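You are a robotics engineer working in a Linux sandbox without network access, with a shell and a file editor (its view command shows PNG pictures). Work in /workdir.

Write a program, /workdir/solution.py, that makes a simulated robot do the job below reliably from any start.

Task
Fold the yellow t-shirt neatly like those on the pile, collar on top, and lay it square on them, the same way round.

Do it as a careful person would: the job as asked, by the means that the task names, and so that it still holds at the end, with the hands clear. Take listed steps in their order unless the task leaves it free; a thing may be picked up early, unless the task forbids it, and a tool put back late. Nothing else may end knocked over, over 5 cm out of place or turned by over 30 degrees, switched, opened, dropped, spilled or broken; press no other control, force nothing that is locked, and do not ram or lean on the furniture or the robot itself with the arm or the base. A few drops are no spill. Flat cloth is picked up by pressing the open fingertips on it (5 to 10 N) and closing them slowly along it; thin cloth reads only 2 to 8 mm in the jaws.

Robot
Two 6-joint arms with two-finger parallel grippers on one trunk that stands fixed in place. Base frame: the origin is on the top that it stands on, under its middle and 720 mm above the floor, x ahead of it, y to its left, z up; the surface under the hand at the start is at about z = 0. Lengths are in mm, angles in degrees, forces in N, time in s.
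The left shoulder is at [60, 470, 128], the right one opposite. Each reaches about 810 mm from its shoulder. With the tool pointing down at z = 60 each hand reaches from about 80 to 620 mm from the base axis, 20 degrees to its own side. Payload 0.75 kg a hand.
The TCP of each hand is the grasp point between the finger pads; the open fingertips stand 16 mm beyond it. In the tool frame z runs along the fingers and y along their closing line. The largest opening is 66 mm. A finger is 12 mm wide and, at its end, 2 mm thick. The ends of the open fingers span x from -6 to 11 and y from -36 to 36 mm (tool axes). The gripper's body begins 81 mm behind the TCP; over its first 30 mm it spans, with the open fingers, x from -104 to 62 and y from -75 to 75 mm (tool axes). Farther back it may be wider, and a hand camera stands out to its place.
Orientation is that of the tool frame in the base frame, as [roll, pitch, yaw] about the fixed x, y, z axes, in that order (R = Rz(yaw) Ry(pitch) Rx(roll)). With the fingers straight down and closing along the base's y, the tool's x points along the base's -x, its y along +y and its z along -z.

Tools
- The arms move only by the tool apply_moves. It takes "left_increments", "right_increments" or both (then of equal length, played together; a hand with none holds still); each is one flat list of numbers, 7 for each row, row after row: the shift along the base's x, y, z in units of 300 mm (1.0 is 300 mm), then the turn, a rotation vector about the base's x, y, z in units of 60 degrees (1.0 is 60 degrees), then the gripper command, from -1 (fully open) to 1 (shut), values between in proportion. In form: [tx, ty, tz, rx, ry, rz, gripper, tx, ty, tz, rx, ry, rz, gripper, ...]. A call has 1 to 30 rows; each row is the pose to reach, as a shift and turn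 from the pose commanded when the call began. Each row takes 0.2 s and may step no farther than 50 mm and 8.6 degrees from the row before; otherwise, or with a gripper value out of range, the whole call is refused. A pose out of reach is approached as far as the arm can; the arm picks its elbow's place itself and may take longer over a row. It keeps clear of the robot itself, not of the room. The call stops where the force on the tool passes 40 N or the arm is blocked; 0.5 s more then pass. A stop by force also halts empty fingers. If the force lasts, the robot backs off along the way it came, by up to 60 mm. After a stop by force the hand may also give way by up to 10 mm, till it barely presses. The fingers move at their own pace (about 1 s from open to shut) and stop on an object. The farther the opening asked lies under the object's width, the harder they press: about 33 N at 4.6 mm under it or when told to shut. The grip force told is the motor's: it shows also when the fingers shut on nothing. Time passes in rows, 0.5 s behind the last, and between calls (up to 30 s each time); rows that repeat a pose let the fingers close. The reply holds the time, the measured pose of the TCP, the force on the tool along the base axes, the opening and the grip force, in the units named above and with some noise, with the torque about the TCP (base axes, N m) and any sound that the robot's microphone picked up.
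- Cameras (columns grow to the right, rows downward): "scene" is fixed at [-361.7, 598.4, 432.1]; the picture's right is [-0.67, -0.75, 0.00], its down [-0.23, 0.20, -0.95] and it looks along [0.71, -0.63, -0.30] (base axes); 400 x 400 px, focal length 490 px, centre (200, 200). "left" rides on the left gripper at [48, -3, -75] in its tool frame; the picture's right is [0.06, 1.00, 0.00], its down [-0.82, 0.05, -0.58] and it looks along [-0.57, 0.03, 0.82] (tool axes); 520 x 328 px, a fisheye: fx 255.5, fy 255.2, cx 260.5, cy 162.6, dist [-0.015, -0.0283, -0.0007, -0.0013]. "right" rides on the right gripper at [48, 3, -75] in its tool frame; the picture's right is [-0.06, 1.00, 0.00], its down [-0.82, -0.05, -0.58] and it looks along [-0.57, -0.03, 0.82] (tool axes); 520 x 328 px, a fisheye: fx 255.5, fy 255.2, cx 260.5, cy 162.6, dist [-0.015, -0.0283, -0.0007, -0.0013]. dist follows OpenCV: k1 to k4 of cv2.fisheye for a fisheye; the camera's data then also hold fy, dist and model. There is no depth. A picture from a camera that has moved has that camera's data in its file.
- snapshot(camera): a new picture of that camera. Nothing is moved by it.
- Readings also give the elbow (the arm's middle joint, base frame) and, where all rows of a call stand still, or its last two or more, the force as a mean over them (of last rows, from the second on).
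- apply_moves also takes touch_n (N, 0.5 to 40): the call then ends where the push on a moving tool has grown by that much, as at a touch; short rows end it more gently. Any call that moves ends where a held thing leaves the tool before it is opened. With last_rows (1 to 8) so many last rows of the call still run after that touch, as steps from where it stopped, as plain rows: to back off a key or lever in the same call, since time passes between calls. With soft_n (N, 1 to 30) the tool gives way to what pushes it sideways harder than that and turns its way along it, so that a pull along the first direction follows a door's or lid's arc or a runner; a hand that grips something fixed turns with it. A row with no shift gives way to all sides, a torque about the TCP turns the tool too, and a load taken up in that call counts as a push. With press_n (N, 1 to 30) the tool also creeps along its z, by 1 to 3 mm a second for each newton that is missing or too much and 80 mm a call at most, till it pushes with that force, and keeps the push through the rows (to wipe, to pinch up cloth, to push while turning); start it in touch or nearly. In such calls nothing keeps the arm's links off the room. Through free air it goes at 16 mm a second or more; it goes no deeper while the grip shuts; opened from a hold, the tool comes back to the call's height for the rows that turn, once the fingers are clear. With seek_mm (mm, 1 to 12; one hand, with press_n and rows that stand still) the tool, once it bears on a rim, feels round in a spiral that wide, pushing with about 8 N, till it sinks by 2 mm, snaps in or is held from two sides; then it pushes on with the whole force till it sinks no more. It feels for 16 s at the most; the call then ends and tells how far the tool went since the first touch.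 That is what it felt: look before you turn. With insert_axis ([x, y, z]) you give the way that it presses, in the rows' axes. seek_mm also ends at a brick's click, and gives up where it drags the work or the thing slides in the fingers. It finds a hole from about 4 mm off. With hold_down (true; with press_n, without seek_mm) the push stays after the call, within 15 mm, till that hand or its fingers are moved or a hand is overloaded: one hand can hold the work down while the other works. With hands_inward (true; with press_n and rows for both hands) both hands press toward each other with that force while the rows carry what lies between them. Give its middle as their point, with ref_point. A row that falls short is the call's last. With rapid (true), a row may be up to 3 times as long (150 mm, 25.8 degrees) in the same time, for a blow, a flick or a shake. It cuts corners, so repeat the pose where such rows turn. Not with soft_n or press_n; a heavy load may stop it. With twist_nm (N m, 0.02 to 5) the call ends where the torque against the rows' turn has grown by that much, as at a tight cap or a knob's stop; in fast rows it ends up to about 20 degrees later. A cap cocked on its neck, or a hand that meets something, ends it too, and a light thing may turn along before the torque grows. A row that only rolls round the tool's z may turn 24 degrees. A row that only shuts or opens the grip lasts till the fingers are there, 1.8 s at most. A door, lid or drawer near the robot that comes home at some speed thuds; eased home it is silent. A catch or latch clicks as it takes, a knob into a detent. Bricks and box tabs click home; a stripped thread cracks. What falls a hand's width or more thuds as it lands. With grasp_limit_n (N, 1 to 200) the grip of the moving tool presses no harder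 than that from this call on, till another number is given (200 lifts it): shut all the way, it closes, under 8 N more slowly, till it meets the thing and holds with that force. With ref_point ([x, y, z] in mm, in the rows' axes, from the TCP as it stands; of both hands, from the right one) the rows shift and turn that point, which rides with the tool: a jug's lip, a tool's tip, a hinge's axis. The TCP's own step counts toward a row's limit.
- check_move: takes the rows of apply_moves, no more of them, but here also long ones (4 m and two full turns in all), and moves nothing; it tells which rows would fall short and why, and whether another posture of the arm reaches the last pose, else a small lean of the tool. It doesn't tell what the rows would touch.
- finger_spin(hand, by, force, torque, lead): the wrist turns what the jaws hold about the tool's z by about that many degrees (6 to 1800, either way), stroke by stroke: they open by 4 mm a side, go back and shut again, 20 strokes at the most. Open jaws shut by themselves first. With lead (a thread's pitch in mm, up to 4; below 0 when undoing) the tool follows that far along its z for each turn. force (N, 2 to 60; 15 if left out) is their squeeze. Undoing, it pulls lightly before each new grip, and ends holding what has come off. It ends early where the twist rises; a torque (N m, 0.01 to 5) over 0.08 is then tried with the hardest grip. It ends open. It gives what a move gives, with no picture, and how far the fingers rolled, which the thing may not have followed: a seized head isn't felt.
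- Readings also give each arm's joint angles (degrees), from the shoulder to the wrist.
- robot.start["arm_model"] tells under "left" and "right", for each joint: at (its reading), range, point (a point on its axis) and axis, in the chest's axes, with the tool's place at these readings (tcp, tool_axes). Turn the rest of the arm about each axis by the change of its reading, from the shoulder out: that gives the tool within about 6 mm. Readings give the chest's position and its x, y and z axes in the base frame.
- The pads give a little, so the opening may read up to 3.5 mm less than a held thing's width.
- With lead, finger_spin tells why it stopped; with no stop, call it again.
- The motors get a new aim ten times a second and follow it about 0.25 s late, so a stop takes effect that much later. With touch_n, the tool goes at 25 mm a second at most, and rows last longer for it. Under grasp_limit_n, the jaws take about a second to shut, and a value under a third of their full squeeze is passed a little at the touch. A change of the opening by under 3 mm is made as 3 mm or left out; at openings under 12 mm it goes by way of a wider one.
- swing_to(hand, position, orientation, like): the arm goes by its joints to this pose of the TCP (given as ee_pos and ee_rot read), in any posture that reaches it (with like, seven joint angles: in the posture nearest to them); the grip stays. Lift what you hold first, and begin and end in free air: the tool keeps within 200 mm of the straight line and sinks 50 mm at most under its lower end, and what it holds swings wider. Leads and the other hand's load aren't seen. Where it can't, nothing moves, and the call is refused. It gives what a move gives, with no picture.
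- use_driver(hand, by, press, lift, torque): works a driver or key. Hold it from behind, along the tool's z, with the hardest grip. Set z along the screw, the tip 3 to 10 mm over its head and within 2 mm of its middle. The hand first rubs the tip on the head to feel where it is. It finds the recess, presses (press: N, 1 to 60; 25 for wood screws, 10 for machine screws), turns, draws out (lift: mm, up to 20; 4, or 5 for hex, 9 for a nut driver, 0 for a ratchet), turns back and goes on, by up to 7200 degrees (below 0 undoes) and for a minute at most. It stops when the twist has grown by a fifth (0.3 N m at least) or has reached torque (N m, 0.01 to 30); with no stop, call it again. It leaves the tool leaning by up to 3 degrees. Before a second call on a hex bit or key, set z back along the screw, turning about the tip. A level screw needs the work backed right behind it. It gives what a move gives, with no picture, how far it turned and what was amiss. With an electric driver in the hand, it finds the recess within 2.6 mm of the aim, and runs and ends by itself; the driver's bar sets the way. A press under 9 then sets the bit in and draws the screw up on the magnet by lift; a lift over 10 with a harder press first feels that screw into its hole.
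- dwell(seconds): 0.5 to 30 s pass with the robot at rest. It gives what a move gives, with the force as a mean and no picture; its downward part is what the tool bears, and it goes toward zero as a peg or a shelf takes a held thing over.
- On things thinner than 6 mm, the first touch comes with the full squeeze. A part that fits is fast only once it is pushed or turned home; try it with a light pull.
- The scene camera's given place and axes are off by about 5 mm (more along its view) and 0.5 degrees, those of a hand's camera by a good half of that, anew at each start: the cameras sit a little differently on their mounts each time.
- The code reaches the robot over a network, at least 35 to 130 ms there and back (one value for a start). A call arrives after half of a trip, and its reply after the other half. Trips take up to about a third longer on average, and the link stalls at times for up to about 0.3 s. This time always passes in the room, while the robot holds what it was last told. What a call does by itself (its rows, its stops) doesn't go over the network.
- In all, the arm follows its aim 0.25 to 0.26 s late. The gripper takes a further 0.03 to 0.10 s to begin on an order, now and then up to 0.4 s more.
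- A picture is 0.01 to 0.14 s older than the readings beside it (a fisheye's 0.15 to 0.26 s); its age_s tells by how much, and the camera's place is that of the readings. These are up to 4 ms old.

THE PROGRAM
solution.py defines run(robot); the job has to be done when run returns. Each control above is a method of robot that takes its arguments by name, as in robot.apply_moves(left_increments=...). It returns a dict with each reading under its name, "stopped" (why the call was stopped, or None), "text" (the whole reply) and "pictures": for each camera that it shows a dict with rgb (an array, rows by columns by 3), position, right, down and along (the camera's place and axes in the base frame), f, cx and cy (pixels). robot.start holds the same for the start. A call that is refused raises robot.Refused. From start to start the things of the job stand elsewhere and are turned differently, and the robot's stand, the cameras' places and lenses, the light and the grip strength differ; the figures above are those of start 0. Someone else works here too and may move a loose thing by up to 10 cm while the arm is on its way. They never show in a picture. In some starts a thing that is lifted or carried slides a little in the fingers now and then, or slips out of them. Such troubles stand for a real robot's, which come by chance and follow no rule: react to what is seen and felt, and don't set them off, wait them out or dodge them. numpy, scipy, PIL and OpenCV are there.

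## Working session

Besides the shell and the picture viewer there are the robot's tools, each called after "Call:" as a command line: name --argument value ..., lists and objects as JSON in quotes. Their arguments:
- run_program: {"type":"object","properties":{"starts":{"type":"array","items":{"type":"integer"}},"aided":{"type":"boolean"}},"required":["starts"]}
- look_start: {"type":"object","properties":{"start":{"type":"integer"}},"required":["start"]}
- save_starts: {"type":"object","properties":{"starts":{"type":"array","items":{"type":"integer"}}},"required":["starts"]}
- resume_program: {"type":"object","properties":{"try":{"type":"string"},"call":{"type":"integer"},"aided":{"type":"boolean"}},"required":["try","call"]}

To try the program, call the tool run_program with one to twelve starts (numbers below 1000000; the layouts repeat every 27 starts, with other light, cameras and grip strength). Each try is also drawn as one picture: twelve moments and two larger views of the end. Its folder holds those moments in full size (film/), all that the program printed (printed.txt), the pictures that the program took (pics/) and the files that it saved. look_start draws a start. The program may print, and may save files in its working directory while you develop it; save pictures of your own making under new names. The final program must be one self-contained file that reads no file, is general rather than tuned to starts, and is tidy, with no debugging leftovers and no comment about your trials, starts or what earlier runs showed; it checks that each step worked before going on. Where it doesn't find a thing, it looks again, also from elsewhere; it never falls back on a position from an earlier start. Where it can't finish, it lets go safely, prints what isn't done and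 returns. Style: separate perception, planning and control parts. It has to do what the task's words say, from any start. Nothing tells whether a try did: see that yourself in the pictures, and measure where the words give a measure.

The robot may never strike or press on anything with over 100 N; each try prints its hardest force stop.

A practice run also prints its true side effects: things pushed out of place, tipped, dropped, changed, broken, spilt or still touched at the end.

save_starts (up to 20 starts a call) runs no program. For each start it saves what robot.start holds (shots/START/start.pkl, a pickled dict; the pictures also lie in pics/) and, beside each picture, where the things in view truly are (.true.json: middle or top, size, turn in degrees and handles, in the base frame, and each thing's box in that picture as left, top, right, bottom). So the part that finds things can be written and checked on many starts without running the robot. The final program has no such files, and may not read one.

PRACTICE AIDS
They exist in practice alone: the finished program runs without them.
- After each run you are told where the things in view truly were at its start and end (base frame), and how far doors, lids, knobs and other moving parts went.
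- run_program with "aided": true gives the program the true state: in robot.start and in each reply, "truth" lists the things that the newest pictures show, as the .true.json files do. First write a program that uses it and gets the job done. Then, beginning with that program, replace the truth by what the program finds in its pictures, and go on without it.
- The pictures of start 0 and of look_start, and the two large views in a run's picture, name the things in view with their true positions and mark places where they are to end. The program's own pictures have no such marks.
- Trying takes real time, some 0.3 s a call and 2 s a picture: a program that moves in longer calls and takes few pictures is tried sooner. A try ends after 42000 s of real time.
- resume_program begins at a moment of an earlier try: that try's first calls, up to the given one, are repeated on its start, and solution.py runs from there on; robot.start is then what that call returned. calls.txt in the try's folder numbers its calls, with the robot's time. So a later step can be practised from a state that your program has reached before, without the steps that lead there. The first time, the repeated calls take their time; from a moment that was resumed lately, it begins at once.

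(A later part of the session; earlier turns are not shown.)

```bash
cd /workdir; cat src/d_planning.py
```

```text
# ---------------------------------------------------------------------------
# Planning: free space and the hands' paths
# ---------------------------------------------------------------------------

# Balls that cover a hand: place from the fingertips in tool axes, and radius.
HAND_BALLS = np.array([
    [0, -36, -4, 8], [0, 36, -4, 8], [0, -42, -55, 18], [0, 42, -55, 18],
    [0, -52, -112, 26], [0, 0, -112, 28], [0, 52, -112, 26], [45, 0, -100, 22],
    [-76, 0, -130, 32], [-35, 0, -140, 32], [0, 0, -165, 36], [0, 0, -215, 36]], float)
BALL_RADII = np.r_[HAND_BALLS[:, 3], [30.0] * 4]
FINGER_BALLS = 4
BALL_TRAVEL = np.outer(np.sign(HAND_BALLS[:, 1]) * (np.arange(len(HAND_BALLS)) < FINGER_BALLS), [0.0, 0.5, 0.0])
POST_FOOT_RADIUS, POST_RADIUS, POST_SLOPE = 55.0, 22.0, 0.3
# The post's foot and the arms' bases as upright blocks: x, y, half side, radius of the corners and height.
BLOCKS = [(0.0, 0.0, 0.0, POST_FOOT_RADIUS, 45.0), (0.0, 0.0, 0.0, 42.0, 100.0),
          *((*SHOULDER[hand][:2], *block) for hand in HANDS for block in [(115.0, 0.0, 99.0), (0.0, 58.0, 160.0)])]
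ELBOW_RADIUS, HAND_GAP = 55.0, 30.0
HOVER = 45.0

# A waypoint: the turn counts from the pinch, the pace is in mm a row, and a rest ends a leg.
# `flipped` tells how far the pinched cloth is turned over; `lean` tips the tool.
Way = namedtuple("Way", "point height turn pace rest flipped lean", defaults=(0.0, 40.0, False, 0.0, (0.0, 0.0)))
Stance = namedtuple("Stance", "cost closing yaw tilt")
Path = namedtuple("Path", "tips tools")
Carry = namedtuple("Carry", "grips paths paces rests")


def balls(links, opening=FULL_OPENING):
    places = HAND_BALLS[:, :3] + np.multiply.outer(opening - FULL_OPENING, BALL_TRAVEL)
    hand = links.tip[..., None, :] + places @ np.swapaxes(links.tool, -1, -2)
    share = np.array([0.15, 0.3, 0.45, 0.6])[:, None]
    forearm = links.wrist[..., None, :] * (1 - share) + links.elbow[..., None, :] * share
    return np.concatenate([hand, forearm], -2)


def gap_between(first, second, opening=FULL_OPENING):
    """The free distance between two arms' hands and forearms."""
    distances = length(balls(first, opening)[..., :, None, :] - balls(second, opening)[..., None, :, :])
    return (distances - BALL_RADII[:, None] - BALL_RADII).min((-1, -2))


def swept(grip):
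    return grip.point + grip.sweep * unit(grip.closing)


def cant(grip):
    """How far the hand tips so that its inner finger stands as much higher as the cloth is thick."""
    return np.degrees(grip.thickness / grip.opening)


def pinching_tool(grip, stance):
    lean = np.asarray(stance.tilt)[..., None] * unit(stance.yaw) + cant(grip) * unit(stance.closing)
    return tool_axes(stance.yaw, lean)


def view_pose(hand, tip, lean, spin):
    toward = outward(hand, tip)
    return np.array(tip, float), tool_axes(toward + SIDE[hand] * spin, lean * unit(toward))


class Room:
    """What the hands keep clear of: the table, the walls, the robot's post and the pile."""

    def __init__(self):
        self.walls = unit(np.array([-90.0, 90.0])), np.full(2, LEAST_SIDE_ROOM)
        self.pile, self.pile_top = None, 0.0

    def wall_distance(self, xy):
        normals, distances = self.walls
        return (distances - xy @ normals.T).min(-1)

    def surface(self, xy, margin=0.0):
        if self.pile is None:
            return np.zeros(np.shape(xy)[:-1])
        return self.pile_top * (self.pile.distance(xy) < margin)

    def clearance(self, links, opening=FULL_OPENING):
        """The least free distance round an arm; only the fingers may touch down."""
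        centres = balls(links, opening)
        xy, z = centres[..., :2], centres[..., 2]
        post = length(xy + np.maximum(z - 80.0, 0.0)[..., None] * [POST_SLOPE, 0.0]) - POST_RADIUS
        free = np.minimum(self.wall_distance(xy), post)
        for x, y, half, radius, height in BLOCKS:
            beside = np.maximum(length(np.maximum(np.abs(xy - [x, y]) - half, 0.0)) - radius, 0.0)
            free = np.minimum(free, np.hypot(beside, np.maximum(z - height, 0.0)))
        free = free - BALL_RADII - 10.0
        above = z - self.surface(xy, BALL_RADII) - BALL_RADII
        elbow = self.wall_distance(links.elbow[..., :2]) - ELBOW_RADIUS
        return np.min([free.min(-1), above[..., FINGER_BALLS:].min(-1), elbow], 0)


class Planner:
    """Chooses how the hands stand to pinch the cloth and how they lean as they carry it."""

    LEANS = np.arange(-45.0, 101.0, 5.0)

    def __init__(self, arms, room):
        self.arms, self.room = arms, room

    def links(self, hand, tips, tools):
        return self.arms[hand].links(self.arms[hand].joints(tips, tools))

    def feasible(self, hand, tips, tools, opening=FULL_OPENING):
        joints = self.arms[hand].joints(tips, tools)
        return (joint_margin(joints) > 0) & (self.room.clearance(self.arms[hand].links(joints), opening) > 0)

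    def stances(self, hand, grip, floor):
        """The stances in which the hand can pinch, best first."""
        skew, flip, tilt = (grid.ravel() for grid in np.meshgrid(
            np.arange(-90.0, 90.0, 10.0), [0.0, 180.0], np.arange(-42.0, 43.0, 7.0)))
        yaw = grip.closing - 90.0 + skew + flip
        tools = pinching_tool(grip, Stance(0.0, grip.closing + skew, yaw, tilt))
        usable = np.all([self.feasible(hand, at_height(grip.point, floor + z), tools) for z in (0.0, HOVER)], 0)
        cost = (np.abs(skew) + np.maximum(np.abs(skew) - 45.0, 0.0) + 0.5 * np.abs(tilt)
                + 7.0 * (1.0 - unit(yaw - grip.inward)[:, 0]))
        order = np.flatnonzero(usable)[np.argsort(cost[usable])]
        return [Stance(cost[i], grip.closing + skew[i], yaw[i], tilt[i]) for i in order]

    def path(self, hand, grip, stance, samples, openings, other_arm=None):
        """The path through the samples that leans the tool as little as the arm and the other arm allow, or None."""
        tips = samples[:, :3].copy()
        tips[0, :2] = grip.point + grip.sweep * unit(stance.closing)
        yaws = stance.yaw + samples[:, 3] + samples[:, 4] * wrap(2 * (grip.over - stance.closing))
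        travelled = np.r_[0.0, np.cumsum(length(np.diff(tips, axis=0)))]
        kept = (np.clip(1.0 - travelled / 300.0, 0.0, 1.0)[:, None] * stance.tilt * unit(stance.yaw)
                + cant(grip) * unit(stance.closing + samples[:, 3]) + samples[:, 5:])
        radial = unit(outward(hand, tips))
        tools = tool_axes(yaws[:, None], kept[:, None] + self.LEANS[:, None] * radial[:, None])
        cost = np.where(self.feasible(hand, tips[:, None], tools, openings[:, None]), np.abs(self.LEANS), np.inf)
        if other_arm:
            gap = gap_between(self.links(hand, tips[:, None], tools), Links(*(part[:, None] for part in other_arm)),
                              openings[:, None])
            cost += np.maximum(HAND_GAP + 6.0 - gap, 0.0) ** 2
        change = np.abs(self.LEANS[:, None] - self.LEANS)
        change = np.where(change <= 10.0, change ** 2, np.inf)
        total, choices = np.where(self.LEANS == 0.0, 0.0, np.inf), []
        for row in cost[1:]:
            choices.append((total + change).argmin(1))
            total = (total + change).min(1) + row
        if not np.isfinite(total.min()):
            return None
        steps = [total.argmin()]
        for choice in reversed(choices):
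            steps.append(choice[steps[-1]])
        leans = self.LEANS[steps[::-1]]
        leans = np.where(leans < 0.0, leans, ndimage.maximum_filter1d(leans, 3))
        leans = ndimage.uniform_filter1d(leans, 3)
        leans[0] = 0.0
        path = Path(tips, tool_axes(yaws, kept + leans[:, None] * radial))
        joints = self.arms[hand].joints(*path)
        return path if np.abs(np.diff(joints, axis=0)).max() < 30.0 and joint_margin(joints).min() > -3.0 else None

    def carry(self, grips, ways):
        """Plan pinching as `grips` tell and going along `ways`; the last leg is that of the opened hands."""
        floors = {hand: float(self.room.surface(grip.point, 30.0)) + grip.thickness / 2 for hand, grip in grips.items()}
        marks = {hand: np.array([[*swept(grip), floors[hand], 0.0, 0.0, 0.0, 0.0]]
                                + [[*way.point, way.height, way.turn, way.flipped, *way.lean] for way in ways[hand]])
                 for hand, grip in grips.items()}
        stretches = np.max([length(np.diff(mark, axis=0) * [1, 1, 1, 3, 200, 3, 3]) for mark in marks.values()], 0)
        counts = np.ceil(stretches / 20.0 + 1e-6).astype(int)
        stops = np.r_[0, np.cumsum(counts)]
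        samples = {hand: np.stack([np.interp(np.arange(stops[-1] + 1), stops, column) for column in mark.T], -1)
                   for hand, mark in marks.items()}
        lead = next(iter(ways.values()))
        paces = np.repeat([way.pace for way in lead], counts)
        rests = [0] + [stop for stop, way in zip(stops[1:], lead) if way.rest]
        openings = np.where(np.arange(stops[-1] + 1) < rests[-2], 12.0, PINCH_OPENING)

        @functools.lru_cache(None)
        def alone(hand, stance):
            return self.path(hand, grips[hand], stance, samples[hand], openings)

        def pinch_pose(hand, stance):
            return Path(at_height(grips[hand].point, floors[hand]), pinching_tool(grips[hand], stance))

        def together(choice):
            paths = {hand: alone(hand, stance) for hand, stance in choice.items()}
            for other, hand in itertools.permutations(grips, 2):
                if not self.apart(paths, openings):
                    paths[hand] = self.path(hand, grips[hand], choice[hand], samples[hand], openings,
                                            self.links(other, *paths[other])) or paths[hand]
            return paths if self.apart(paths, openings) else None

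        stances = [[(hand, stance) for stance in self.stances(hand, grips[hand], floors[hand])[:60]] for hand in grips]
        choices = sorted(itertools.product(*stances), key=lambda choice: sum(stance.cost for _, stance in choice))
        possible = (dict(choice) for choice in choices if all(alone(*entry) for entry in choice)
                    and self.apart({entry[0]: pinch_pose(*entry) for entry in choice}))
        best, least = None, np.inf
        for choice in itertools.islice(possible, 40):
            cost = sum(stance.cost for stance in choice.values())
            if cost >= least:
                break
            paths = together(choice)
            if paths:
                cost += sum(max(np.degrees(np.arccos(min(-path.tools[rests[-2], 2, 2], 1.0))) - 45.0, 0.0) for path in paths.values())
                if cost < least:
                    best, least = Carry(grips, paths, paces, rests), cost
        if best is None:
            raise Unreachable("the hands cannot reach that far")
        return best

    def apart(self, paths, opening=FULL_OPENING):
        return len(paths) < 2 or gap_between(*(self.links(hand, *paths[hand]) for hand in HANDS), opening).min() > HAND_GAP

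    def parked(self, hand):
        return self.arms[hand].joints(*view_pose(hand, (340, 380 * SIDE[hand], 280), 15, 90))

    def leg(self, starts, ends):
        """How crowded a straight joint move of both arms is, and its paths, with the hands' spins timed best."""
        share = np.linspace(0.0, 1.0, 31)[:, None]
        timings = [np.hstack([share] * 5 + [spin])
                   for spin in (share, np.minimum(2 * share, 1.0), np.maximum(2 * share - 1, 0.0))]
        options = [[starts[hand] + timing * (ends[hand] - starts[hand]) for timing in timings] for hand in HANDS]

        def crowding(pair):
            links = [self.arms[hand].links(joints) for hand, joints in zip(HANDS, pair)]
            spare = [gap_between(*links) - HAND_GAP, *(self.room.clearance(arm) for arm in links)]
            return (np.minimum(spare, 0.0) ** 2).sum()

        best = min(itertools.product(*options), key=crowding)
        return crowding(best), best

    def route(self, starts, ends):
        """Joint paths of both arms through free air: at once, one after the other, or with one parked between."""
        detours = [[]] + [[{**starts, hand: ends[hand]}] for hand in HANDS] \
            + [[{**pose, hand: self.parked(hand)} for pose in (starts, ends)] for hand in HANDS]
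        routes = []
        for stops in detours:
            legs = [self.leg(*pair) for pair in zip([starts] + stops, stops + [ends])]
            routes.append((sum(crowding for crowding, _ in legs), [paths for _, paths in legs]))
            if routes[-1][0] < 50.0:
                break
        return dict(zip(HANDS, np.concatenate(min(routes, key=lambda route: route[0])[1], 1)))


# ---------------------------------------------------------------------------
# Planning: what to do with the cloth
# ---------------------------------------------------------------------------

REACH = 725.0
PINCH_DEPTH = 14.0
SLEEVE_GAP = 446.0
SLEEVE_HANG, HEM_HANG = 315.0, 410.0
SAG = 100.0
LET_GO, RETREAT = 5.0, 60.0
FOLD_ROUND = 10.0


def choose_placement(room, width):
    """Where the flat shirt is to lie so that the hands reach all its folds with most to spare."""
    x, y, toward = (grid.ravel() for grid in np.meshgrid(
        np.arange(240.0, 480.0, 8.0), np.arange(-20.0, 240.0, 8.0), np.arange(85.0, 128.0, 2.5)))
    centres = np.stack([x, y], -1)
    axes = unit(np.stack([toward - 90.0, toward], -1))

    def place(*points):
        return centres[:, None] + np.array(points) @ axes

    def reach(hand, *points):
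        return REACH - length(place(*points) - SHOULDER[hand][:2])

    near = np.array([-1, 1])
    hem, sleeve = HEM + PINCH_DEPTH * unit(HEM_INWARD), SLEEVE + PINCH_DEPTH * unit(SLEEVE_INWARD)
    hung = hem + [0.0, HEM_HANG + 20.0]
    outline = place(*SHIRT.points[::3])
    margins = [reach("right", hem, hem * near), reach("left", sleeve),
               reach("left", [width / 2 - 12.0, hem[1]]) + 15.0, reach("right", [12.0 - width / 2, 185.0]),
               room.wall_distance(place(hem, sleeve)) - 45.0,
               room.pile.distance(outline) - 5.0, room.pile.distance(place(hem * near)) - 45.0,
               length(outline) - POST_FOOT_RADIUS - 20.0, length(place(sleeve * near)) - 125.0,
               reach("right", hung * near) - 10.0]
    best = np.hstack(margins).min(1).argmax()
    return Shape(centres[best], toward[best])


def letting_go(last, floor, comb=(0.0, 0.0)):
    """Come to rest over the end of a way, open, move on by `comb` to flatten the pinched cloth, and rise."""
    last = last._replace(height=floor + LET_GO, pace=22.0, rest=False)
    combed = last._replace(point=last.point + comb)
    return [last._replace(rest=True), combed, combed._replace(height=floor + RETREAT, pace=40.0, rest=True)]


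def dragging(room, grip, escape, extra_turn):
    """Pull a corner out toward `escape`, let the shirt hang from it and trail it over the table."""
    start = np.array([260.0, -10.0])
    toward = next((angle for angle in np.arange(50.0, 90.0, 2.0)
                   if room.wall_distance(start + 470.0 * unit(angle)) > 110.0), 90.0)
    turn = wrap(toward + 180.0 - grip.inward) + extra_turn
    clear = grip.point + 80.0 * unit(escape)
    floor = float(room.surface(grip.point))
    return [Way(grip.point + 20.0 * unit(escape), floor + 35.0), Way(clear, floor + 100.0),
            Way(0.8 * clear + 0.2 * start, 300.0, 0.4 * turn, 45.0), Way(start, 520.0, turn, 45.0, True),
            Way(start + 60.0 * unit(toward), 450.0, turn, 35.0), Way(start + 430.0 * unit(toward), 60.0, turn, 45.0),
            *letting_go(Way(start + 470.0 * unit(toward), 0.0, turn), 0.0)]


def far_pair(outline, held):
    """A corner that a hand has just let go, and a far one that hung from it.

    Hung from one hand, the other sleeve trails on the outer side; hung from two, it is the sharpest corner below.
    """
    def promise(pair):
        anchor, corner = pair
        return length(corner.point - anchor.point) + (0.6 * corner.point[0] if len(held) == 1 else -4.0 * corner.angle)

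    corners = outline.corners()
    anchors = [min(corners, key=lambda corner: length(corner.point - point)) for point in held]
    pairs = [(anchor, corner) for anchor in anchors for corner in corners
             if length(corner.point - anchor.point) > (380.0 if len(held) == 1 else 300.0) and length(corner.point - held).min() > 150.0]
    return max(pairs, key=promise, default=None)


def span(points):
    """The middle, heading and length of the line from the right hand's point to the left's."""
    across = points["left"] - points["right"]
    return points["right"] + across / 2, 90.0 + wrap(heading(across) - 90.0), length(across)


def hanging(room, grips, tops, height, closings=None, flipped=0.0, lean=np.zeros(2)):
    """Lift the cloth with both hands until it hangs free, and bring them over `tops`.

    The hands end up closing along `closings` if they are given; the left one ends up tipped by `lean`.
    """
    first, last = span({hand: swept(grip) for hand, grip in grips.items()}), span(tops)
    ways = {}
    for hand, grip in grips.items():
        turn = last[1] - first[1]
        if closings:
            turn += wrap(2 * (closings[hand] - grip.closing - turn)) / 2
        ways[hand] = [Way(swept(grip), float(room.surface(grip.point)) + 40.0, pace=30.0, flipped=0.2 * flipped)]
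        for share, lift, pace in [(0.1, 0.55, 45.0), (0.3, 0.95, 45.0), (0.57, 1.0, 45.0), (0.85, 1.0, 45.0),
                                  (1.0, 1.0, 30.0)]:
            middle, across, gap = (a + share * (b - a) for a, b in zip(first, last))
            ways[hand].append(Way(middle + SIDE[hand] * gap / 2 * unit(across), lift * height, share * turn,
                                  pace, share == 1.0, 0.5 * flipped, share * lean * (hand == "left")))
    return ways


def laying(room, grips, ends, toward, hang, drag, closings=None, flipped=0.0):
    """Let the shirt hang from both hands, and draw it out on the table along `toward` to end at `ends`."""
    forth = unit(toward)
    ways = hanging(room, grips, {hand: end - (hang + drag - 20.0) * forth for hand, end in ends.items()},
                   hang + 25.0, closings, flipped)
    for hand, way in ways.items():
        low = Way(ends[hand] - (drag + 25.0) * forth, 40.0, way[-1].turn, flipped=flipped)
        way += [way[-1]._replace(point=way[-1].point + 40.0 * forth, height=hang - 25.0, rest=False),
                low, *letting_go(low._replace(point=ends[hand]), 0.0)]
    return ways


def lowering(first, last, forth, hang, floor):
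    """Lay cloth that hangs at one waypoint down along `forth` up to another, without pulling it over its bed."""
    return [Way(last.point - (1.0 - ahead) * hang * forth, floor + rise * hang, last.turn, 30.0, False,
                first.flipped + ahead * (last.flipped - first.flipped),
                first.lean + ahead * np.subtract(last.lean, first.lean))
            for ahead, rise in [(0.0, 1.0), (0.3, 0.78), (0.6, 0.52), (0.85, 0.28)]]


def stacking(room, grips, packet, dodge, comb, pitch):
    """Let the folded shirt hang from its collar's end, and lay it on the pile from its folded edge on.

    The left hand tips by `dodge` to get round the robot's post.
    """
    forth = unit(room.pile.heading)
    spots = {hand: packet.local(swept(grip)) for hand, grip in grips.items()}
    hang = np.mean([spot[1] for spot in spots.values()]) + packet.length / 2
    ends = {hand: room.pile.place(spot) for hand, spot in spots.items()}
    ways = hanging(room, grips, {hand: end - hang * forth for hand, end in ends.items()},
                   room.pile_top + hang + 40.0, lean=-dodge * forth)
    for hand, way in ways.items():
        if room.surface(packet.centre):
            way[:-1] = lowering(way[-1], Way(swept(grips[hand]), 0.0), unit(packet.heading), hang, room.pile_top)[::-1]
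        last = Way(ends[hand], 0.0, way[-1].turn, lean=-pitch * forth + 0.3 * way[-1].lean)
        way += [*lowering(way[-1], last, forth, hang + 5.0, room.pile_top),
                *letting_go(last, room.pile_top + 12.0, -comb * unit(grips[hand].closing + last.turn))]
    return ways


def halving(grip, strip, size, comb, height):
    """Lift the strip by a shoulder, which draws its hem within easy reach, and lay the shoulder on the hem.

    The upper half comes out `size` long.
    """
    forth, start = -unit(strip.heading), swept(grip)
    upper = size - (strip.length / 2 - strip.local(start)[1])
    top = Way(start - 10.0 * forth, height, pace=35.0, rest=True, flipped=0.5)
    last = Way(start + (2 * upper + FOLD_ROUND - (height - SAG)) * forth, 0.0, flipped=1.0)
    return [Way(top.point, 40.0, pace=30.0, flipped=0.2), top,
            *lowering(top, last, forth, upper, 10.0), *letting_go(last, 12.0, comb * forth)]


def folding(grip, frame, fold):
    """A low arc that rolls the cloth over until its folded edge lies on the fold line."""
    beyond, normal = beyond_fold(frame.local(grip.point), *fold)
    start, end = swept(grip), grip.point + (2 * beyond - 4.0) * (frame.place(-normal) - frame.centre)
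    top = min(37.0 + 0.28 * length(end - start), 90.0)
    arc = [(0.06, 0.55, 0.2), (0.25, 0.9, 0.45), (0.5, 1.0, 0.7), (0.75, 0.85, 0.9), (0.93, 0.6, 1.0)]
    return [*(Way(start + share * (end - start), rise * top, pace=32.0, flipped=flipped)
              for share, rise, flipped in arc), *letting_go(Way(end, 0.0, flipped=1.0), 7.0)]
```

```bash
cd /workdir; cat src/e_control.py src/z_a.py src/a_geometry.py
```

```text
# ---------------------------------------------------------------------------
# Control
# ---------------------------------------------------------------------------

# Camera stations of both hands: fingertips, outward lean, spin.
LOOK = [(((420, 200, 370), 25, 160), ((420, -150, 350), 28, 160)),
        (((220, 190, 300), 15, 150), ((170, -200, 310), 15, 150)),
        (((440, 100, 360), 35, 125), ((440, -120, 370), 35, 125))]
LOOK_AGAIN = [(((330, 120, 360), 25, 160), ((330, -150, 350), 25, 160)),
              (((400, 200, 280), 0, 90), ((400, -170, 280), 0, 90)),
              (((80, 150, 220), 25, 160), ((80, -150, 230), 25, 160)),
              (((-60, 250, 220), 0, 125), ((-60, -250, 230), 0, 125))]
SURVEY = [(((420, 130, 180), 35, 90), ((420, -150, 180), 35, 90)),
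          (((400, 200, 200), 0, 0), ((400, -170, 200), 0, 0)),
          (((410, 190, 250), 10, -80), ((410, -170, 250), 10, -80))]

ROW_SHIFT, ROW_TURN, CALL_ROWS = 46.0, 8.0, 30
HOLDING_WIDTH = 0.6


def tcp(links):
    return links.tip - TCP_TO_TIP * links.tool[..., 2]


def subdivided(rows, parts):
    steps = np.arange((len(rows) - 1) * parts + 1) / parts
    return np.stack([np.interp(steps, np.arange(len(rows)), column) for column in rows.T], -1)


def press_depth(hand, point):
    """How far to aim under the cloth for a push of some 8 N: the arm is softer the farther it reaches."""
    return np.clip(length(point[:2] - SHOULDER[hand][:2]) / 100.0, 2.5, 7.0)


class Hands:
    """Moves both arms along joint paths, pinches and releases, and takes pictures."""

    def __init__(self, robot, room):
        self.robot, self.room, self.reading = robot, room, robot.start
        self.arms = {hand: Arm(hand) for hand in HANDS}
        self.planner = Planner(self.arms, room)
        self.aims = {hand: self.joints(hand) for hand in HANDS}
        self.openings = dict.fromkeys(HANDS, FULL_OPENING)
        self.adrift = set(HANDS)
        self.fingers = {}

    def joints(self, hand):
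        mirror = -SIDE[hand]
        return np.delete(self.reading[hand + "_joint angles"], 2) * [mirror, 1, 1, mirror, 1, mirror]

    def tip(self, hand):
        return self.arms[hand].links(self.joints(hand)).tip

    def holding(self, hand):
        return self.reading[hand + "_grip_width"] > HOLDING_WIDTH

    def play(self, rows):
        """Send rows of joint angles, in as many calls as they need."""
        while len(next(iter(rows.values()))):
            increments = {}
            for hand, joints in rows.items():
                origin, links = forward(hand, self.aims[hand]), forward(hand, joints[:CALL_ROWS])
                grip = np.full(len(links.tip), 1.0 - 2.0 * self.openings[hand] / FULL_OPENING)
                increments[hand] = np.c_[(tcp(links) - tcp(origin)) / 300.0,
                                         rotation_between(origin.tool, links.tool) / 60.0, grip]
            turned = np.max([length(values[:, 3:6]) for values in increments.values()], 0) * 60.0
            count = np.argmax(np.r_[turned, 180.0] > 170.0)
            self.reading = self.robot.apply_moves(**{hand + "_increments": values[:count].ravel().tolist()
                                                     for hand, values in increments.items()})
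            if self.reading["stopped"] or "out of reach" in self.reading["text"]:
                self.aims.update({hand: self.joints(hand) for hand in rows})
                self.adrift.update(rows)
                raise Setback(self.reading["stopped"] or "a hand fell short of its path")
            self.aims.update({hand: joints[count - 1] for hand, joints in rows.items()})
            rows = {hand: joints[count:] for hand, joints in rows.items()}

    def follow(self, paths, paces=ROW_SHIFT, wait_before=0, wait_after=0):
        """Go from the present aims along joint paths of equal length."""
        paths = {hand: subdivided(np.vstack([self.aims[hand], joints]), 4) for hand, joints in paths.items()}
        paces, needs = np.repeat(paces, 4) if np.ndim(paces) else paces, []
        for hand, joints in paths.items():
            links = forward(hand, joints)
            needs += [length(np.diff(tcp(links), axis=0)) / np.minimum(paces, ROW_SHIFT),
                      length(rotation_between(links.tool[:-1], links.tool[1:])) / ROW_TURN]
        clock = np.r_[0.0, np.cumsum(np.max(needs, 0) + 1e-6)]
        ticks = np.linspace(0.0, clock[-1], int(np.ceil(clock[-1])) + 1)[1:]
        ticks = np.r_[[0.0] * wait_before, ticks, [clock[-1]] * wait_after]
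        self.play({hand: np.stack([np.interp(ticks, clock, column) for column in joints.T], -1)
                   for hand, joints in paths.items()})

    def travel(self, goals, descents=None):
        """Go through free air with open hands and come to rest; a hand without a goal is parked."""
        goals = {hand: goals[hand] if hand in goals else self.planner.parked(hand) for hand in HANDS}
        ends = {**goals, **(descents or {})}
        self.openings = dict.fromkeys(HANDS, FULL_OPENING)
        self.follow({hand: np.vstack([joints, np.linspace(goals[hand], ends[hand], 5)])
                     for hand, joints in self.planner.route(self.aims, goals).items()}, wait_after=3)

    def bend_elbows(self):
        """Get a stretched arm to bend the usual way: with the wrist at its limit it cannot bend the other."""
        for hand in HANDS:
            joints = self.aims[hand].copy()
            if joints[2] < 20.0:
                joints[2], joints[4] = max(joints[2], 11.2), 126.0
                self.follow({hand: np.linspace(joints, joints + [0, -15, 30, 0, 0, 0], 10)}, 20.0)

    def anchor(self):
        """Tell the robot the aims outright, where its own may have come to differ from them."""
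        for hand in sorted(self.adrift):
            links = forward(hand, self.aims[hand])
            angles = Rotation.from_matrix(links.tool).as_euler("xyz", degrees=True)
            self.reading = self.robot.swing_to(hand=hand, position=tcp(links).tolist(), orientation=angles.tolist(),
                                               like=list(self.reading[hand + "_joint angles"]))
        self.adrift.clear()

    def view(self, hand):
        return View(self.arms[hand], self.robot.snapshot(camera=hand)["pictures"][hand], self.joints(hand))

    def views(self, stations):
        views = []
        for station in stations:
            self.travel({hand: self.arms[hand].joints(*view_pose(hand, *pose)) for hand, pose in zip(HANDS, station)})
            views += [self.view(hand) for hand in HANDS]
        for view in views:
            self.fingers[view.arm.hand] = self.fingers.get(view.arm.hand, True) & ~view.open
        self.anchor()
        return views

    def pinch(self, plan, outline):
        """Look closely, press the open fingertips on the cloth and shut them. Returns the corrections."""
        grips = plan.grips
        poses = {hand: (at_height(grips[hand].point, path.tips[0, 2]), path.tools[0])
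                 for hand, path in plan.paths.items()}
        hovers = {hand: self.arms[hand].joints(tip + HOVER * UP, tool) for hand, (tip, tool) in poses.items()}
        self.travel({hand: joints - [0, 8, 0, 0, 0, 0] for hand, joints in hovers.items()}, hovers)
        shifts, lags, goals, depths = {}, {}, {}, {}
        for hand, (tip, _) in poses.items():
            shifts[hand] = at_height(outline.shift_in(self.view(hand), self.fingers[hand], grips[hand]), 0.0)
            lags[hand], depths[hand] = self.tip(hand) - (tip + HOVER * UP), press_depth(hand, tip)
            goals[hand] = tip + shifts[hand] - lags[hand] - depths[hand] * UP
        self.openings.update({hand: grip.opening for hand, grip in grips.items()})
        heights, paces = np.array([25.0, 12.0, 0.0]), np.array([25.0, 13.0, 12.0])
        for _ in range(5):
            self.follow({hand: self.arms[hand].joints(goals[hand] + heights[:, None] * UP, tool)
                         for hand, (_, tool) in poses.items()}, paces)
            held_up = {hand: (self.tip(hand) - goals[hand] - lags[hand])[2] for hand in poses}
            if all(held_up[hand] > 0.55 * depths[hand] for hand in poses):
                break
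            for hand in poses:
                goals[hand] = goals[hand] - (depths[hand] - held_up[hand]) * UP
            heights, paces = np.zeros(1), 12.0
        self.openings.update(dict.fromkeys(poses, 0.0))
        shares = np.array([[0.35], [0.7], [1.0]])[-3 if any(grip.sweep for grip in grips.values()) else -1:]
        self.play({hand: self.arms[hand].joints(goals[hand] + shares * (plan.paths[hand].tips[0] - tip), tool)
                   for hand, (tip, tool) in poses.items()})
        if len(shares) > 1:
            self.play({hand: self.aims[hand][None] for hand in poses})
        if not all(self.holding(hand) for hand in poses):
            raise Setback("the fingers caught no cloth")
        return shifts

    def carry(self, plan, outline):
        """Pinch the cloth, take it along the planned paths, and let go before their last leg."""
        shifts = self.pinch(plan, outline)
        paths = {hand: leading(hand, self.arms[hand].joints(path.tips + shifts[hand], path.tools))
                 for hand, path in plan.paths.items()}
        for first, last in zip(plan.rests, plan.rests[1:]):
            releasing = last == plan.rests[-1]
            if releasing:
                self.openings.update(dict.fromkeys(paths, PINCH_OPENING))
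            self.follow({hand: joints[first + 1:last + 1] for hand, joints in paths.items()},
                        plan.paces[first:last], wait_before=int(releasing))
            if not releasing and not all(self.holding(hand) for hand in paths):
                raise Setback("the cloth slipped out of the fingers")

    def upright(self, hand, height):
        """Joint angles that put the hand at a height over its spot, as upright as it can stand there."""
        links = self.arms[hand].links(self.aims[hand])
        tip = at_height(links.tip[:2], height + self.room.surface(links.tip[:2], 40.0))
        toward = outward(hand, tip)
        tools = tool_axes(toward - self.aims[hand][5], np.arange(0.0, 101.0, 5.0)[:, None] * unit(toward))
        usable = self.planner.feasible(hand, tip, tools)
        return self.arms[hand].joints(tip, tools[usable.argmax()]) if usable.any() else self.aims[hand]

    def let_go(self):
        """Put down whatever the hands hold and lift them clear."""
        shut = [hand for hand in HANDS if self.openings[hand] == 0.0]
        high = [hand for hand in shut if self.holding(hand) and self.tip(hand)[2] > 90.0]
        if high:
            self.follow({hand: np.linspace(self.aims[hand], self.upright(hand, 70.0), 20) for hand in high})
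        self.openings.update(dict.fromkeys(shut, PINCH_OPENING))
        self.follow({hand: self.aims[hand] - np.linspace(0.0, 8.0 * (self.tip(hand)[2] < 150.0), 5)[:, None]
                     * [0, 1, 0, 0, 0, 0] for hand in HANDS}, wait_before=1)


import sys,os; sys.path.insert(0,'/workdir/dev')
import rec,time,traceback
print=rec.log
def pick(stage,options):
    k=0
    while True:
        try: os.close(os.open(f'/workdir/locks/{stage}_{k}',os.O_CREAT|os.O_EXCL)); break
        except FileExistsError: k+=1
    print('VARIANT',stage,options[k%len(options)]); return options[k%len(options)]
VARIANTS=[((30.,50.,45.,250.),(25.,56.,0.,0.)),((15.,50.,45.,205.),(10.,60.,25.,0.)),((30.,46.,30.,205.),(35.,56.,25.,0.)),((30.,50.,45.,0.),(25.,56.,0.,0.))]
def direct(room,grips,strip,dodge,comb):
    forth=unit(room.pile.heading); spots={h:strip.local(swept(g)) for h,g in grips.items()}
    below=strip.length/2-np.mean([s[1] for s in spots.values()]); hang=strip.length-below; upper=room.pile.length-below; lower=hang-upper-FOLD_ROUND
    at=lambda h,s:room.pile.place([-spots[h][0],s-room.pile.length/2]); top=room.pile_top
    ways=hanging(room,grips,{h:at(h,lower) for h in HANDS},top+hang+25.,flipped=1.)
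    for h,w in ways.items():
        a=w[-1]._replace(rest=False,pace=30.); lean=-dodge*forth*(h=='left')
        rear=a._replace(point=at(h,-5.),height=top+upper+20.,rest=True,lean=lean); last=Way(at(h,upper),0.,a.turn,flipped=1.,lean=.3*lean)
        w+=[a._replace(point=at(h,lower-12.),height=top+hang-10.),a._replace(point=at(h,lower-60.),height=top+hang-40.),rear,*lowering(rear,last,forth,upper,top+10.)[1:],*letting_go(last,top+12.,comb*forth)]
    return ways
class Dev(Job):
    picked=None
    def variant(self,name,options):
        self.picked=self.picked or {}
        if name not in self.picked: self.picked[name]=pick(name,options)
        return self.picked[name]
    def look(self,height):
        o=Job.look(self,height)
        rec.dump(dict(kind='look',n=self.hands.robot.n,height=height,nviews=len(o.views),play=[v.play for v in o.views],errors={h:a.errors for h,a in self.hands.arms.items()},points=o.points,truth=self.hands.robot.Y,pile=tuple(self.room.pile),top=self.room.pile_top,walls=self.room.walls,shape=self.shape and (tuple(self.shape.frame),self.shape.folds)))
        return o
    def require(self,c,t):
        if not c:
            print('REQUIRE',t)
            if self.stage==self.fold_sides: self.enter(self.halve); raise Setback(t)
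    def fold_side(self,outline,fold,*a):
        print(' fold',np.round(fold,1),[int(x) for x in a],'shape',self.shape.frame.centre,round(self.shape.frame.heading,1),np.ravel(self.shape.folds),round(self.shape.misfit(outline),1)); Job.fold_side(self,outline,fold,*a)
    def fold_half(self,o,b):
        self.HALF,self.STACK=self.variant('v',VARIANTS); print(' strip',np.r_[b.centre,b[1:]])
        if self.HALF[3]: return Job.fold_half(self,o,b)
        grips={h:o.end_grip(b,SIDE[h],*self.HALF[:2],3.) for h in HANDS}
        self.attempt(o,((grips,direct(self.room,grips,b,d,self.HALF[2])) for d in(0.,20.,40.))); self.stack=self.inspect
    def lay_on_pile(self,o,b):
        print(' packet',np.r_[b.centre,b[1:]]); Job.lay_on_pile(self,o,b)
    def inspect(self):
        R=self.hands.robot; R.snapshot(camera='scene'); o=self.look(self.room.pile_top+14.); p=self.room.pile
        b=Box.around(o.points,p.heading); seam=neckline_strength(o.views,'yellow',b.place([0,b.length/2]),b.heading,self.room.pile_top+20.)
        print('on the pile:',p.local(b.centre),np.round([wrap(b.heading-p.heading),b.width,b.length,100*seam],1),); self.tries+=1
        if self.tries<2 and b.length<250 and b.width<225 and length(b.centre-p.centre)<30 and abs(wrap(b.heading-p.heading))<25: self.lay_on_pile(o,b)
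        else: self.stage=None
def traced(name):
    f=getattr(Dev,name)
    def g(self,*a,**k):
        print('STEP',name,'call',self.hands.robot.n,'real',round(time.time()-self.hands.robot.t0)); self.hands.robot.tag=name; return f(self,*a,**k)
    setattr(Dev,name,g)
for name in('drag','lay_by_hem','lay_by_ends','fold_side','fold_half','lay_on_pile'): traced(name)
_carry=Hands.carry
def carry(self,plan,outline):
    z=next(iter(plan.paths.values())).tips[:,2]; r=list(plan.rests)
    plan=plan._replace(rests=r)
    rec.dump(dict(kind='plan',n=self.robot.n,tag=self.robot.tag,paths={h:tuple(p) for h,p in plan.paths.items()},rests=plan.rests,grips={h:tuple(c) for h,c in plan.grips.items()})); return _carry(self,plan,outline)
Hands.carry=carry
_shift=Outline.shift_in
def shift_in(self,*a):
    s=_shift(self,*a); print('  shift',s); return s
Outline.shift_in=shift_in
def resume(job,R):
    import glob
    for run in sorted(glob.glob('/workdir/runs/0[2-9]*_start*'),reverse=True):
        if not os.path.exists(run+'/log.txt') or open(run+'/log.txt').readline().startswith('resumed'): continue
        if not any(abs(float(l.split()[1])-R.start['time_s'])<.06 for l in open(run+'/calls.txt')): continue
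        L=rec.load(run); at=[i for i,e in enumerate(L) if e['kind']=='call' and e['reply'].get('time_s')==R.start['time_s'] and np.allclose(e['reply'].get('left_joint angles',0),R.start['left_joint angles'],atol=.3)]
        if at: break
    else: raise RuntimeError('no source run')
    print('resumed',run,L[at[0]]['n']); H=job.hands; V=[]
    for e in L:
        if e['kind']=='call' and len(V)<20:
            if e['name']!='snapshot': H.reading=e['reply']
            else: c=e['args']['camera']; V.append(View(H.arms[c],e['reply']['pictures'][c],H.joints(c))); H.fingers[c]=H.fingers.get(c,True)&~V[-1].open
    H.reading=R.start; calibrate(H.arms,V); job.reference=table_texture(V); job.room.walls=find_walls(V); job.room.pile,job.room.pile_top=find_pile(V); job.placement=choose_placement(job.room,job.room.pile.width)
    k=[e for e in L[:at[0]+2] if e['kind']=='look'][-1]; tag=[e for e in L[at[0]:] if e['kind']=='plan'][0]['tag']
    job.shape=Shape(*k['shape'][0][:2],k['shape'][1]); job.box=job.shape.frame._replace(heading=job.shape.frame.heading-180.)
    job.enter({'fold_half':job.halve,'lay_on_pile':job.stack,'fold_side':job.fold_sides if job.shape.folds else job.spread}.get(tag,job.spread))
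def script(job,R):
    if R.start['time_s']>0: resume(job,R)
    else: job.survey()
    print('pile',np.r_[job.room.pile.centre,job.room.pile[1:]],job.room.pile_top,'placement',job.placement.frame[:2]); bad=0
    while job.stage and bad<6:
        if time.time()-R.t0>(2700 if job.stage==job.spread else 5000): job.look(3.); return
        try: job.stage()
        except (Setback,R.Refused) as e: print('SETBACK',e); bad+=1; job.recover()
def run(robot):
    R=rec.Rec(robot)
    try: script(Dev(R),R)
    except Exception: print(traceback.format_exc())
"""Fold the yellow t-shirt like those on the pile and lay it square on them.

The shirt is drawn out of its heap, spread face down, folded at both sides and
in half, and carried to the pile. After every step the hands let go and their
cameras look at the result. Lengths are in mm and angles in degrees.
"""
import functools
import itertools
from collections import namedtuple

import cv2
import numpy as np
from scipy import ndimage
from scipy.optimize import least_squares
from scipy.spatial.transform import Rotation


class Setback(Exception):
    """A step did not work."""


class Unreachable(Setback):
    """A step cannot be done from where things lie; nothing has moved."""


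# ---------------------------------------------------------------------------
# Geometry and kinematics
# ---------------------------------------------------------------------------

HANDS = ("left", "right")
SIDE = {"left": 1, "right": -1}
SHOULDER = {hand: np.array([60.0, 470.0 * SIDE[hand], 128.0]) for hand in HANDS}
UPPER_ARM = np.array([59.5, 0.0, 300.0])
FOREARM = 300.0
WRIST_TO_TIP = 215.7
TCP_TO_TIP = 16.0
FULL_OPENING = 66.0
JOINT_LOW = np.array([-170.0, -100.0, 28.0, -160.0, 12.0, -172.0])
JOINT_HIGH = np.array([170.0, 68.0, 172.0, 160.0, 123.0, 172.0])
UP = np.array([0.0, 0.0, 1.0])

Links = namedtuple("Links", "elbow wrist tip tool roll_axis pitch_axis")


def unit(angle):
    angle = np.radians(angle)
    return np.stack([np.cos(angle), np.sin(angle)], -1)


def heading(vector):
    vector = np.asarray(vector)
    return np.degrees(np.arctan2(vector[..., 1], vector[..., 0]))


def length(vector):
    return np.linalg.norm(vector, axis=-1)


def wrap(angle):
    return (angle + 180.0) % 360.0 - 180.0


def at_height(xy, z):
    xy = np.asarray(xy, float)
    return np.concatenate([xy, np.broadcast_to(z, xy.shape[:-1])[..., None]], -1)


def rotation(vector):
    vector = np.asarray(vector, float)
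    matrices = Rotation.from_rotvec(vector.reshape(-1, 3), degrees=True).as_matrix()
    return matrices.reshape(vector.shape + (3,))


def rotation_between(start, end):
    turn = end @ np.swapaxes(start, -1, -2)
    vectors = Rotation.from_matrix(turn.reshape(-1, 3, 3)).as_rotvec(degrees=True)
    return vectors.reshape(turn.shape[:-1])


def rot_y(angle):
    return rotation(np.multiply.outer(angle, [0.0, 1.0, 0.0]))


def rot_z(angle):
    return rotation(np.multiply.outer(angle, UP))


def tool_axes(yaw, lean):
    """Fingers down and closing across `yaw`, then tipped along the 2-vector `lean`."""
    return rotation(np.cross(at_height(lean, 0.0), UP)) @ rot_z(yaw) @ rot_y(180.0)


def outward(hand, points):
    """Heading from the hand's shoulder to the points."""
    return heading(np.asarray(points)[..., :2] - SHOULDER[hand][:2])


def resample(corners, spacing):
    """Evenly spaced points along a closed polygon."""
    ring = np.vstack([corners, corners[:1]])
    way = np.r_[0.0, np.cumsum(length(np.diff(ring, axis=0)))]
    steps = np.arange(0.0, way[-1], spacing)
    return np.stack([np.interp(steps, way, column) for column in ring.T], -1)


def forward(hand, joints):
    q = np.moveaxis(np.asarray(joints, float), -1, 0)
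    upper = rot_z(q[0]) @ rot_y(q[1])
    fore = upper @ rot_y(q[2])
    rolled = fore @ rot_z(q[3])
    tool = rolled @ rot_y(q[4]) @ rot_z(q[5])
    elbow = SHOULDER[hand] + upper @ UPPER_ARM
    wrist = elbow + FOREARM * fore[..., 2]
    tip = wrist + WRIST_TO_TIP * tool[..., 2]
    return Links(elbow, wrist, tip, tool, fore[..., 2], rolled[..., 1])


def inverse(hand, tip, tool):
    """Elbow-up joint angles for a fingertip pose; out of reach, the arm comes out straight."""
    wrist = tip - WRIST_TO_TIP * tool[..., 2] - SHOULDER[hand]
    upper = length(UPPER_ARM)
    cosine = (length(wrist) ** 2 - upper ** 2 - FOREARM ** 2) / (2 * upper * FOREARM)
    bend = np.arccos(np.clip(cosine, -1.0, 1.0))
    crank = np.arctan2(UPPER_ARM[0], UPPER_ARM[2])
    shoulder = np.degrees(np.arctan2(length(wrist[..., :2]), wrist[..., 2]) - crank
                          - np.arctan2(FOREARM * np.sin(bend), upper + FOREARM * np.cos(bend)))
    waist, elbow = heading(wrist), np.degrees(bend + crank)
    rest = np.swapaxes(rot_z(waist) @ rot_y(shoulder + elbow), -1, -2) @ tool
    pitch = np.degrees(np.arccos(np.clip(rest[..., 2, 2], -1.0, 1.0)))
    spin = np.degrees(np.arctan2(rest[..., 2, 1], -rest[..., 2, 0]))
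    return np.stack([waist, shoulder, elbow, heading(rest[..., 2]), pitch, spin], -1)


def joint_margin(joints):
    return np.minimum(joints - JOINT_LOW, JOINT_HIGH - joints).min(-1)


def leading(hand, joints):
    """Aims that run ahead of a joint path by as much as shoulder and elbow give way, most when they lift."""
    lifting = [np.zeros(2)]
    for step in np.diff(joints[:, 1:3], axis=0):
        lifting.append(np.clip(lifting[-1] - step / 1.6, 0.0, 1.0))
    shoulder, elbow = np.transpose(lifting)
    reach = length((forward(hand, joints).wrist - SHOULDER[hand])[:, :2])
    aims = joints.copy()
    aims[:, 1] -= reach / 500.0 * (0.4 + 1.45 * shoulder)
    aims[:, 2] -= 0.3 + 0.9 * elbow
    return aims


class Arm:
    """Relates an arm's joint readings to where its fingertips and camera truly are."""

    # Joint offsets, shift of the base, turn and shift of the camera on its mount.
    SPREAD = np.array([1, 1, 1, 3, 3, 3, 3, 3, 3, 0.3, 0.3, 0.3, 3, 3, 3], float)
    WRIST_DROOP = 0.5

    def __init__(self, hand):
        self.hand = hand
        self.errors = np.zeros(len(self.SPREAD))

    def droop(self, joints):
        links = forward(self.hand, joints)
        torque = np.cross(UP, links.tool[..., 2]) * self.WRIST_DROOP
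        droop = np.zeros(np.shape(joints))
        droop[..., 3] = (torque * links.roll_axis).sum(-1)
        droop[..., 4] = (torque * links.pitch_axis).sum(-1)
        return droop

    def links(self, joints, errors=None):
        errors = self.errors if errors is None else errors
        links = forward(self.hand, joints + errors[..., :6] + self.droop(joints))
        return links._replace(tip=links.tip + errors[..., 6:9])

    def joints(self, tip, tool):
        joints = inverse(self.hand, tip - self.errors[6:9], tool)
        return joints - self.errors[:6] - self.droop(joints)
```

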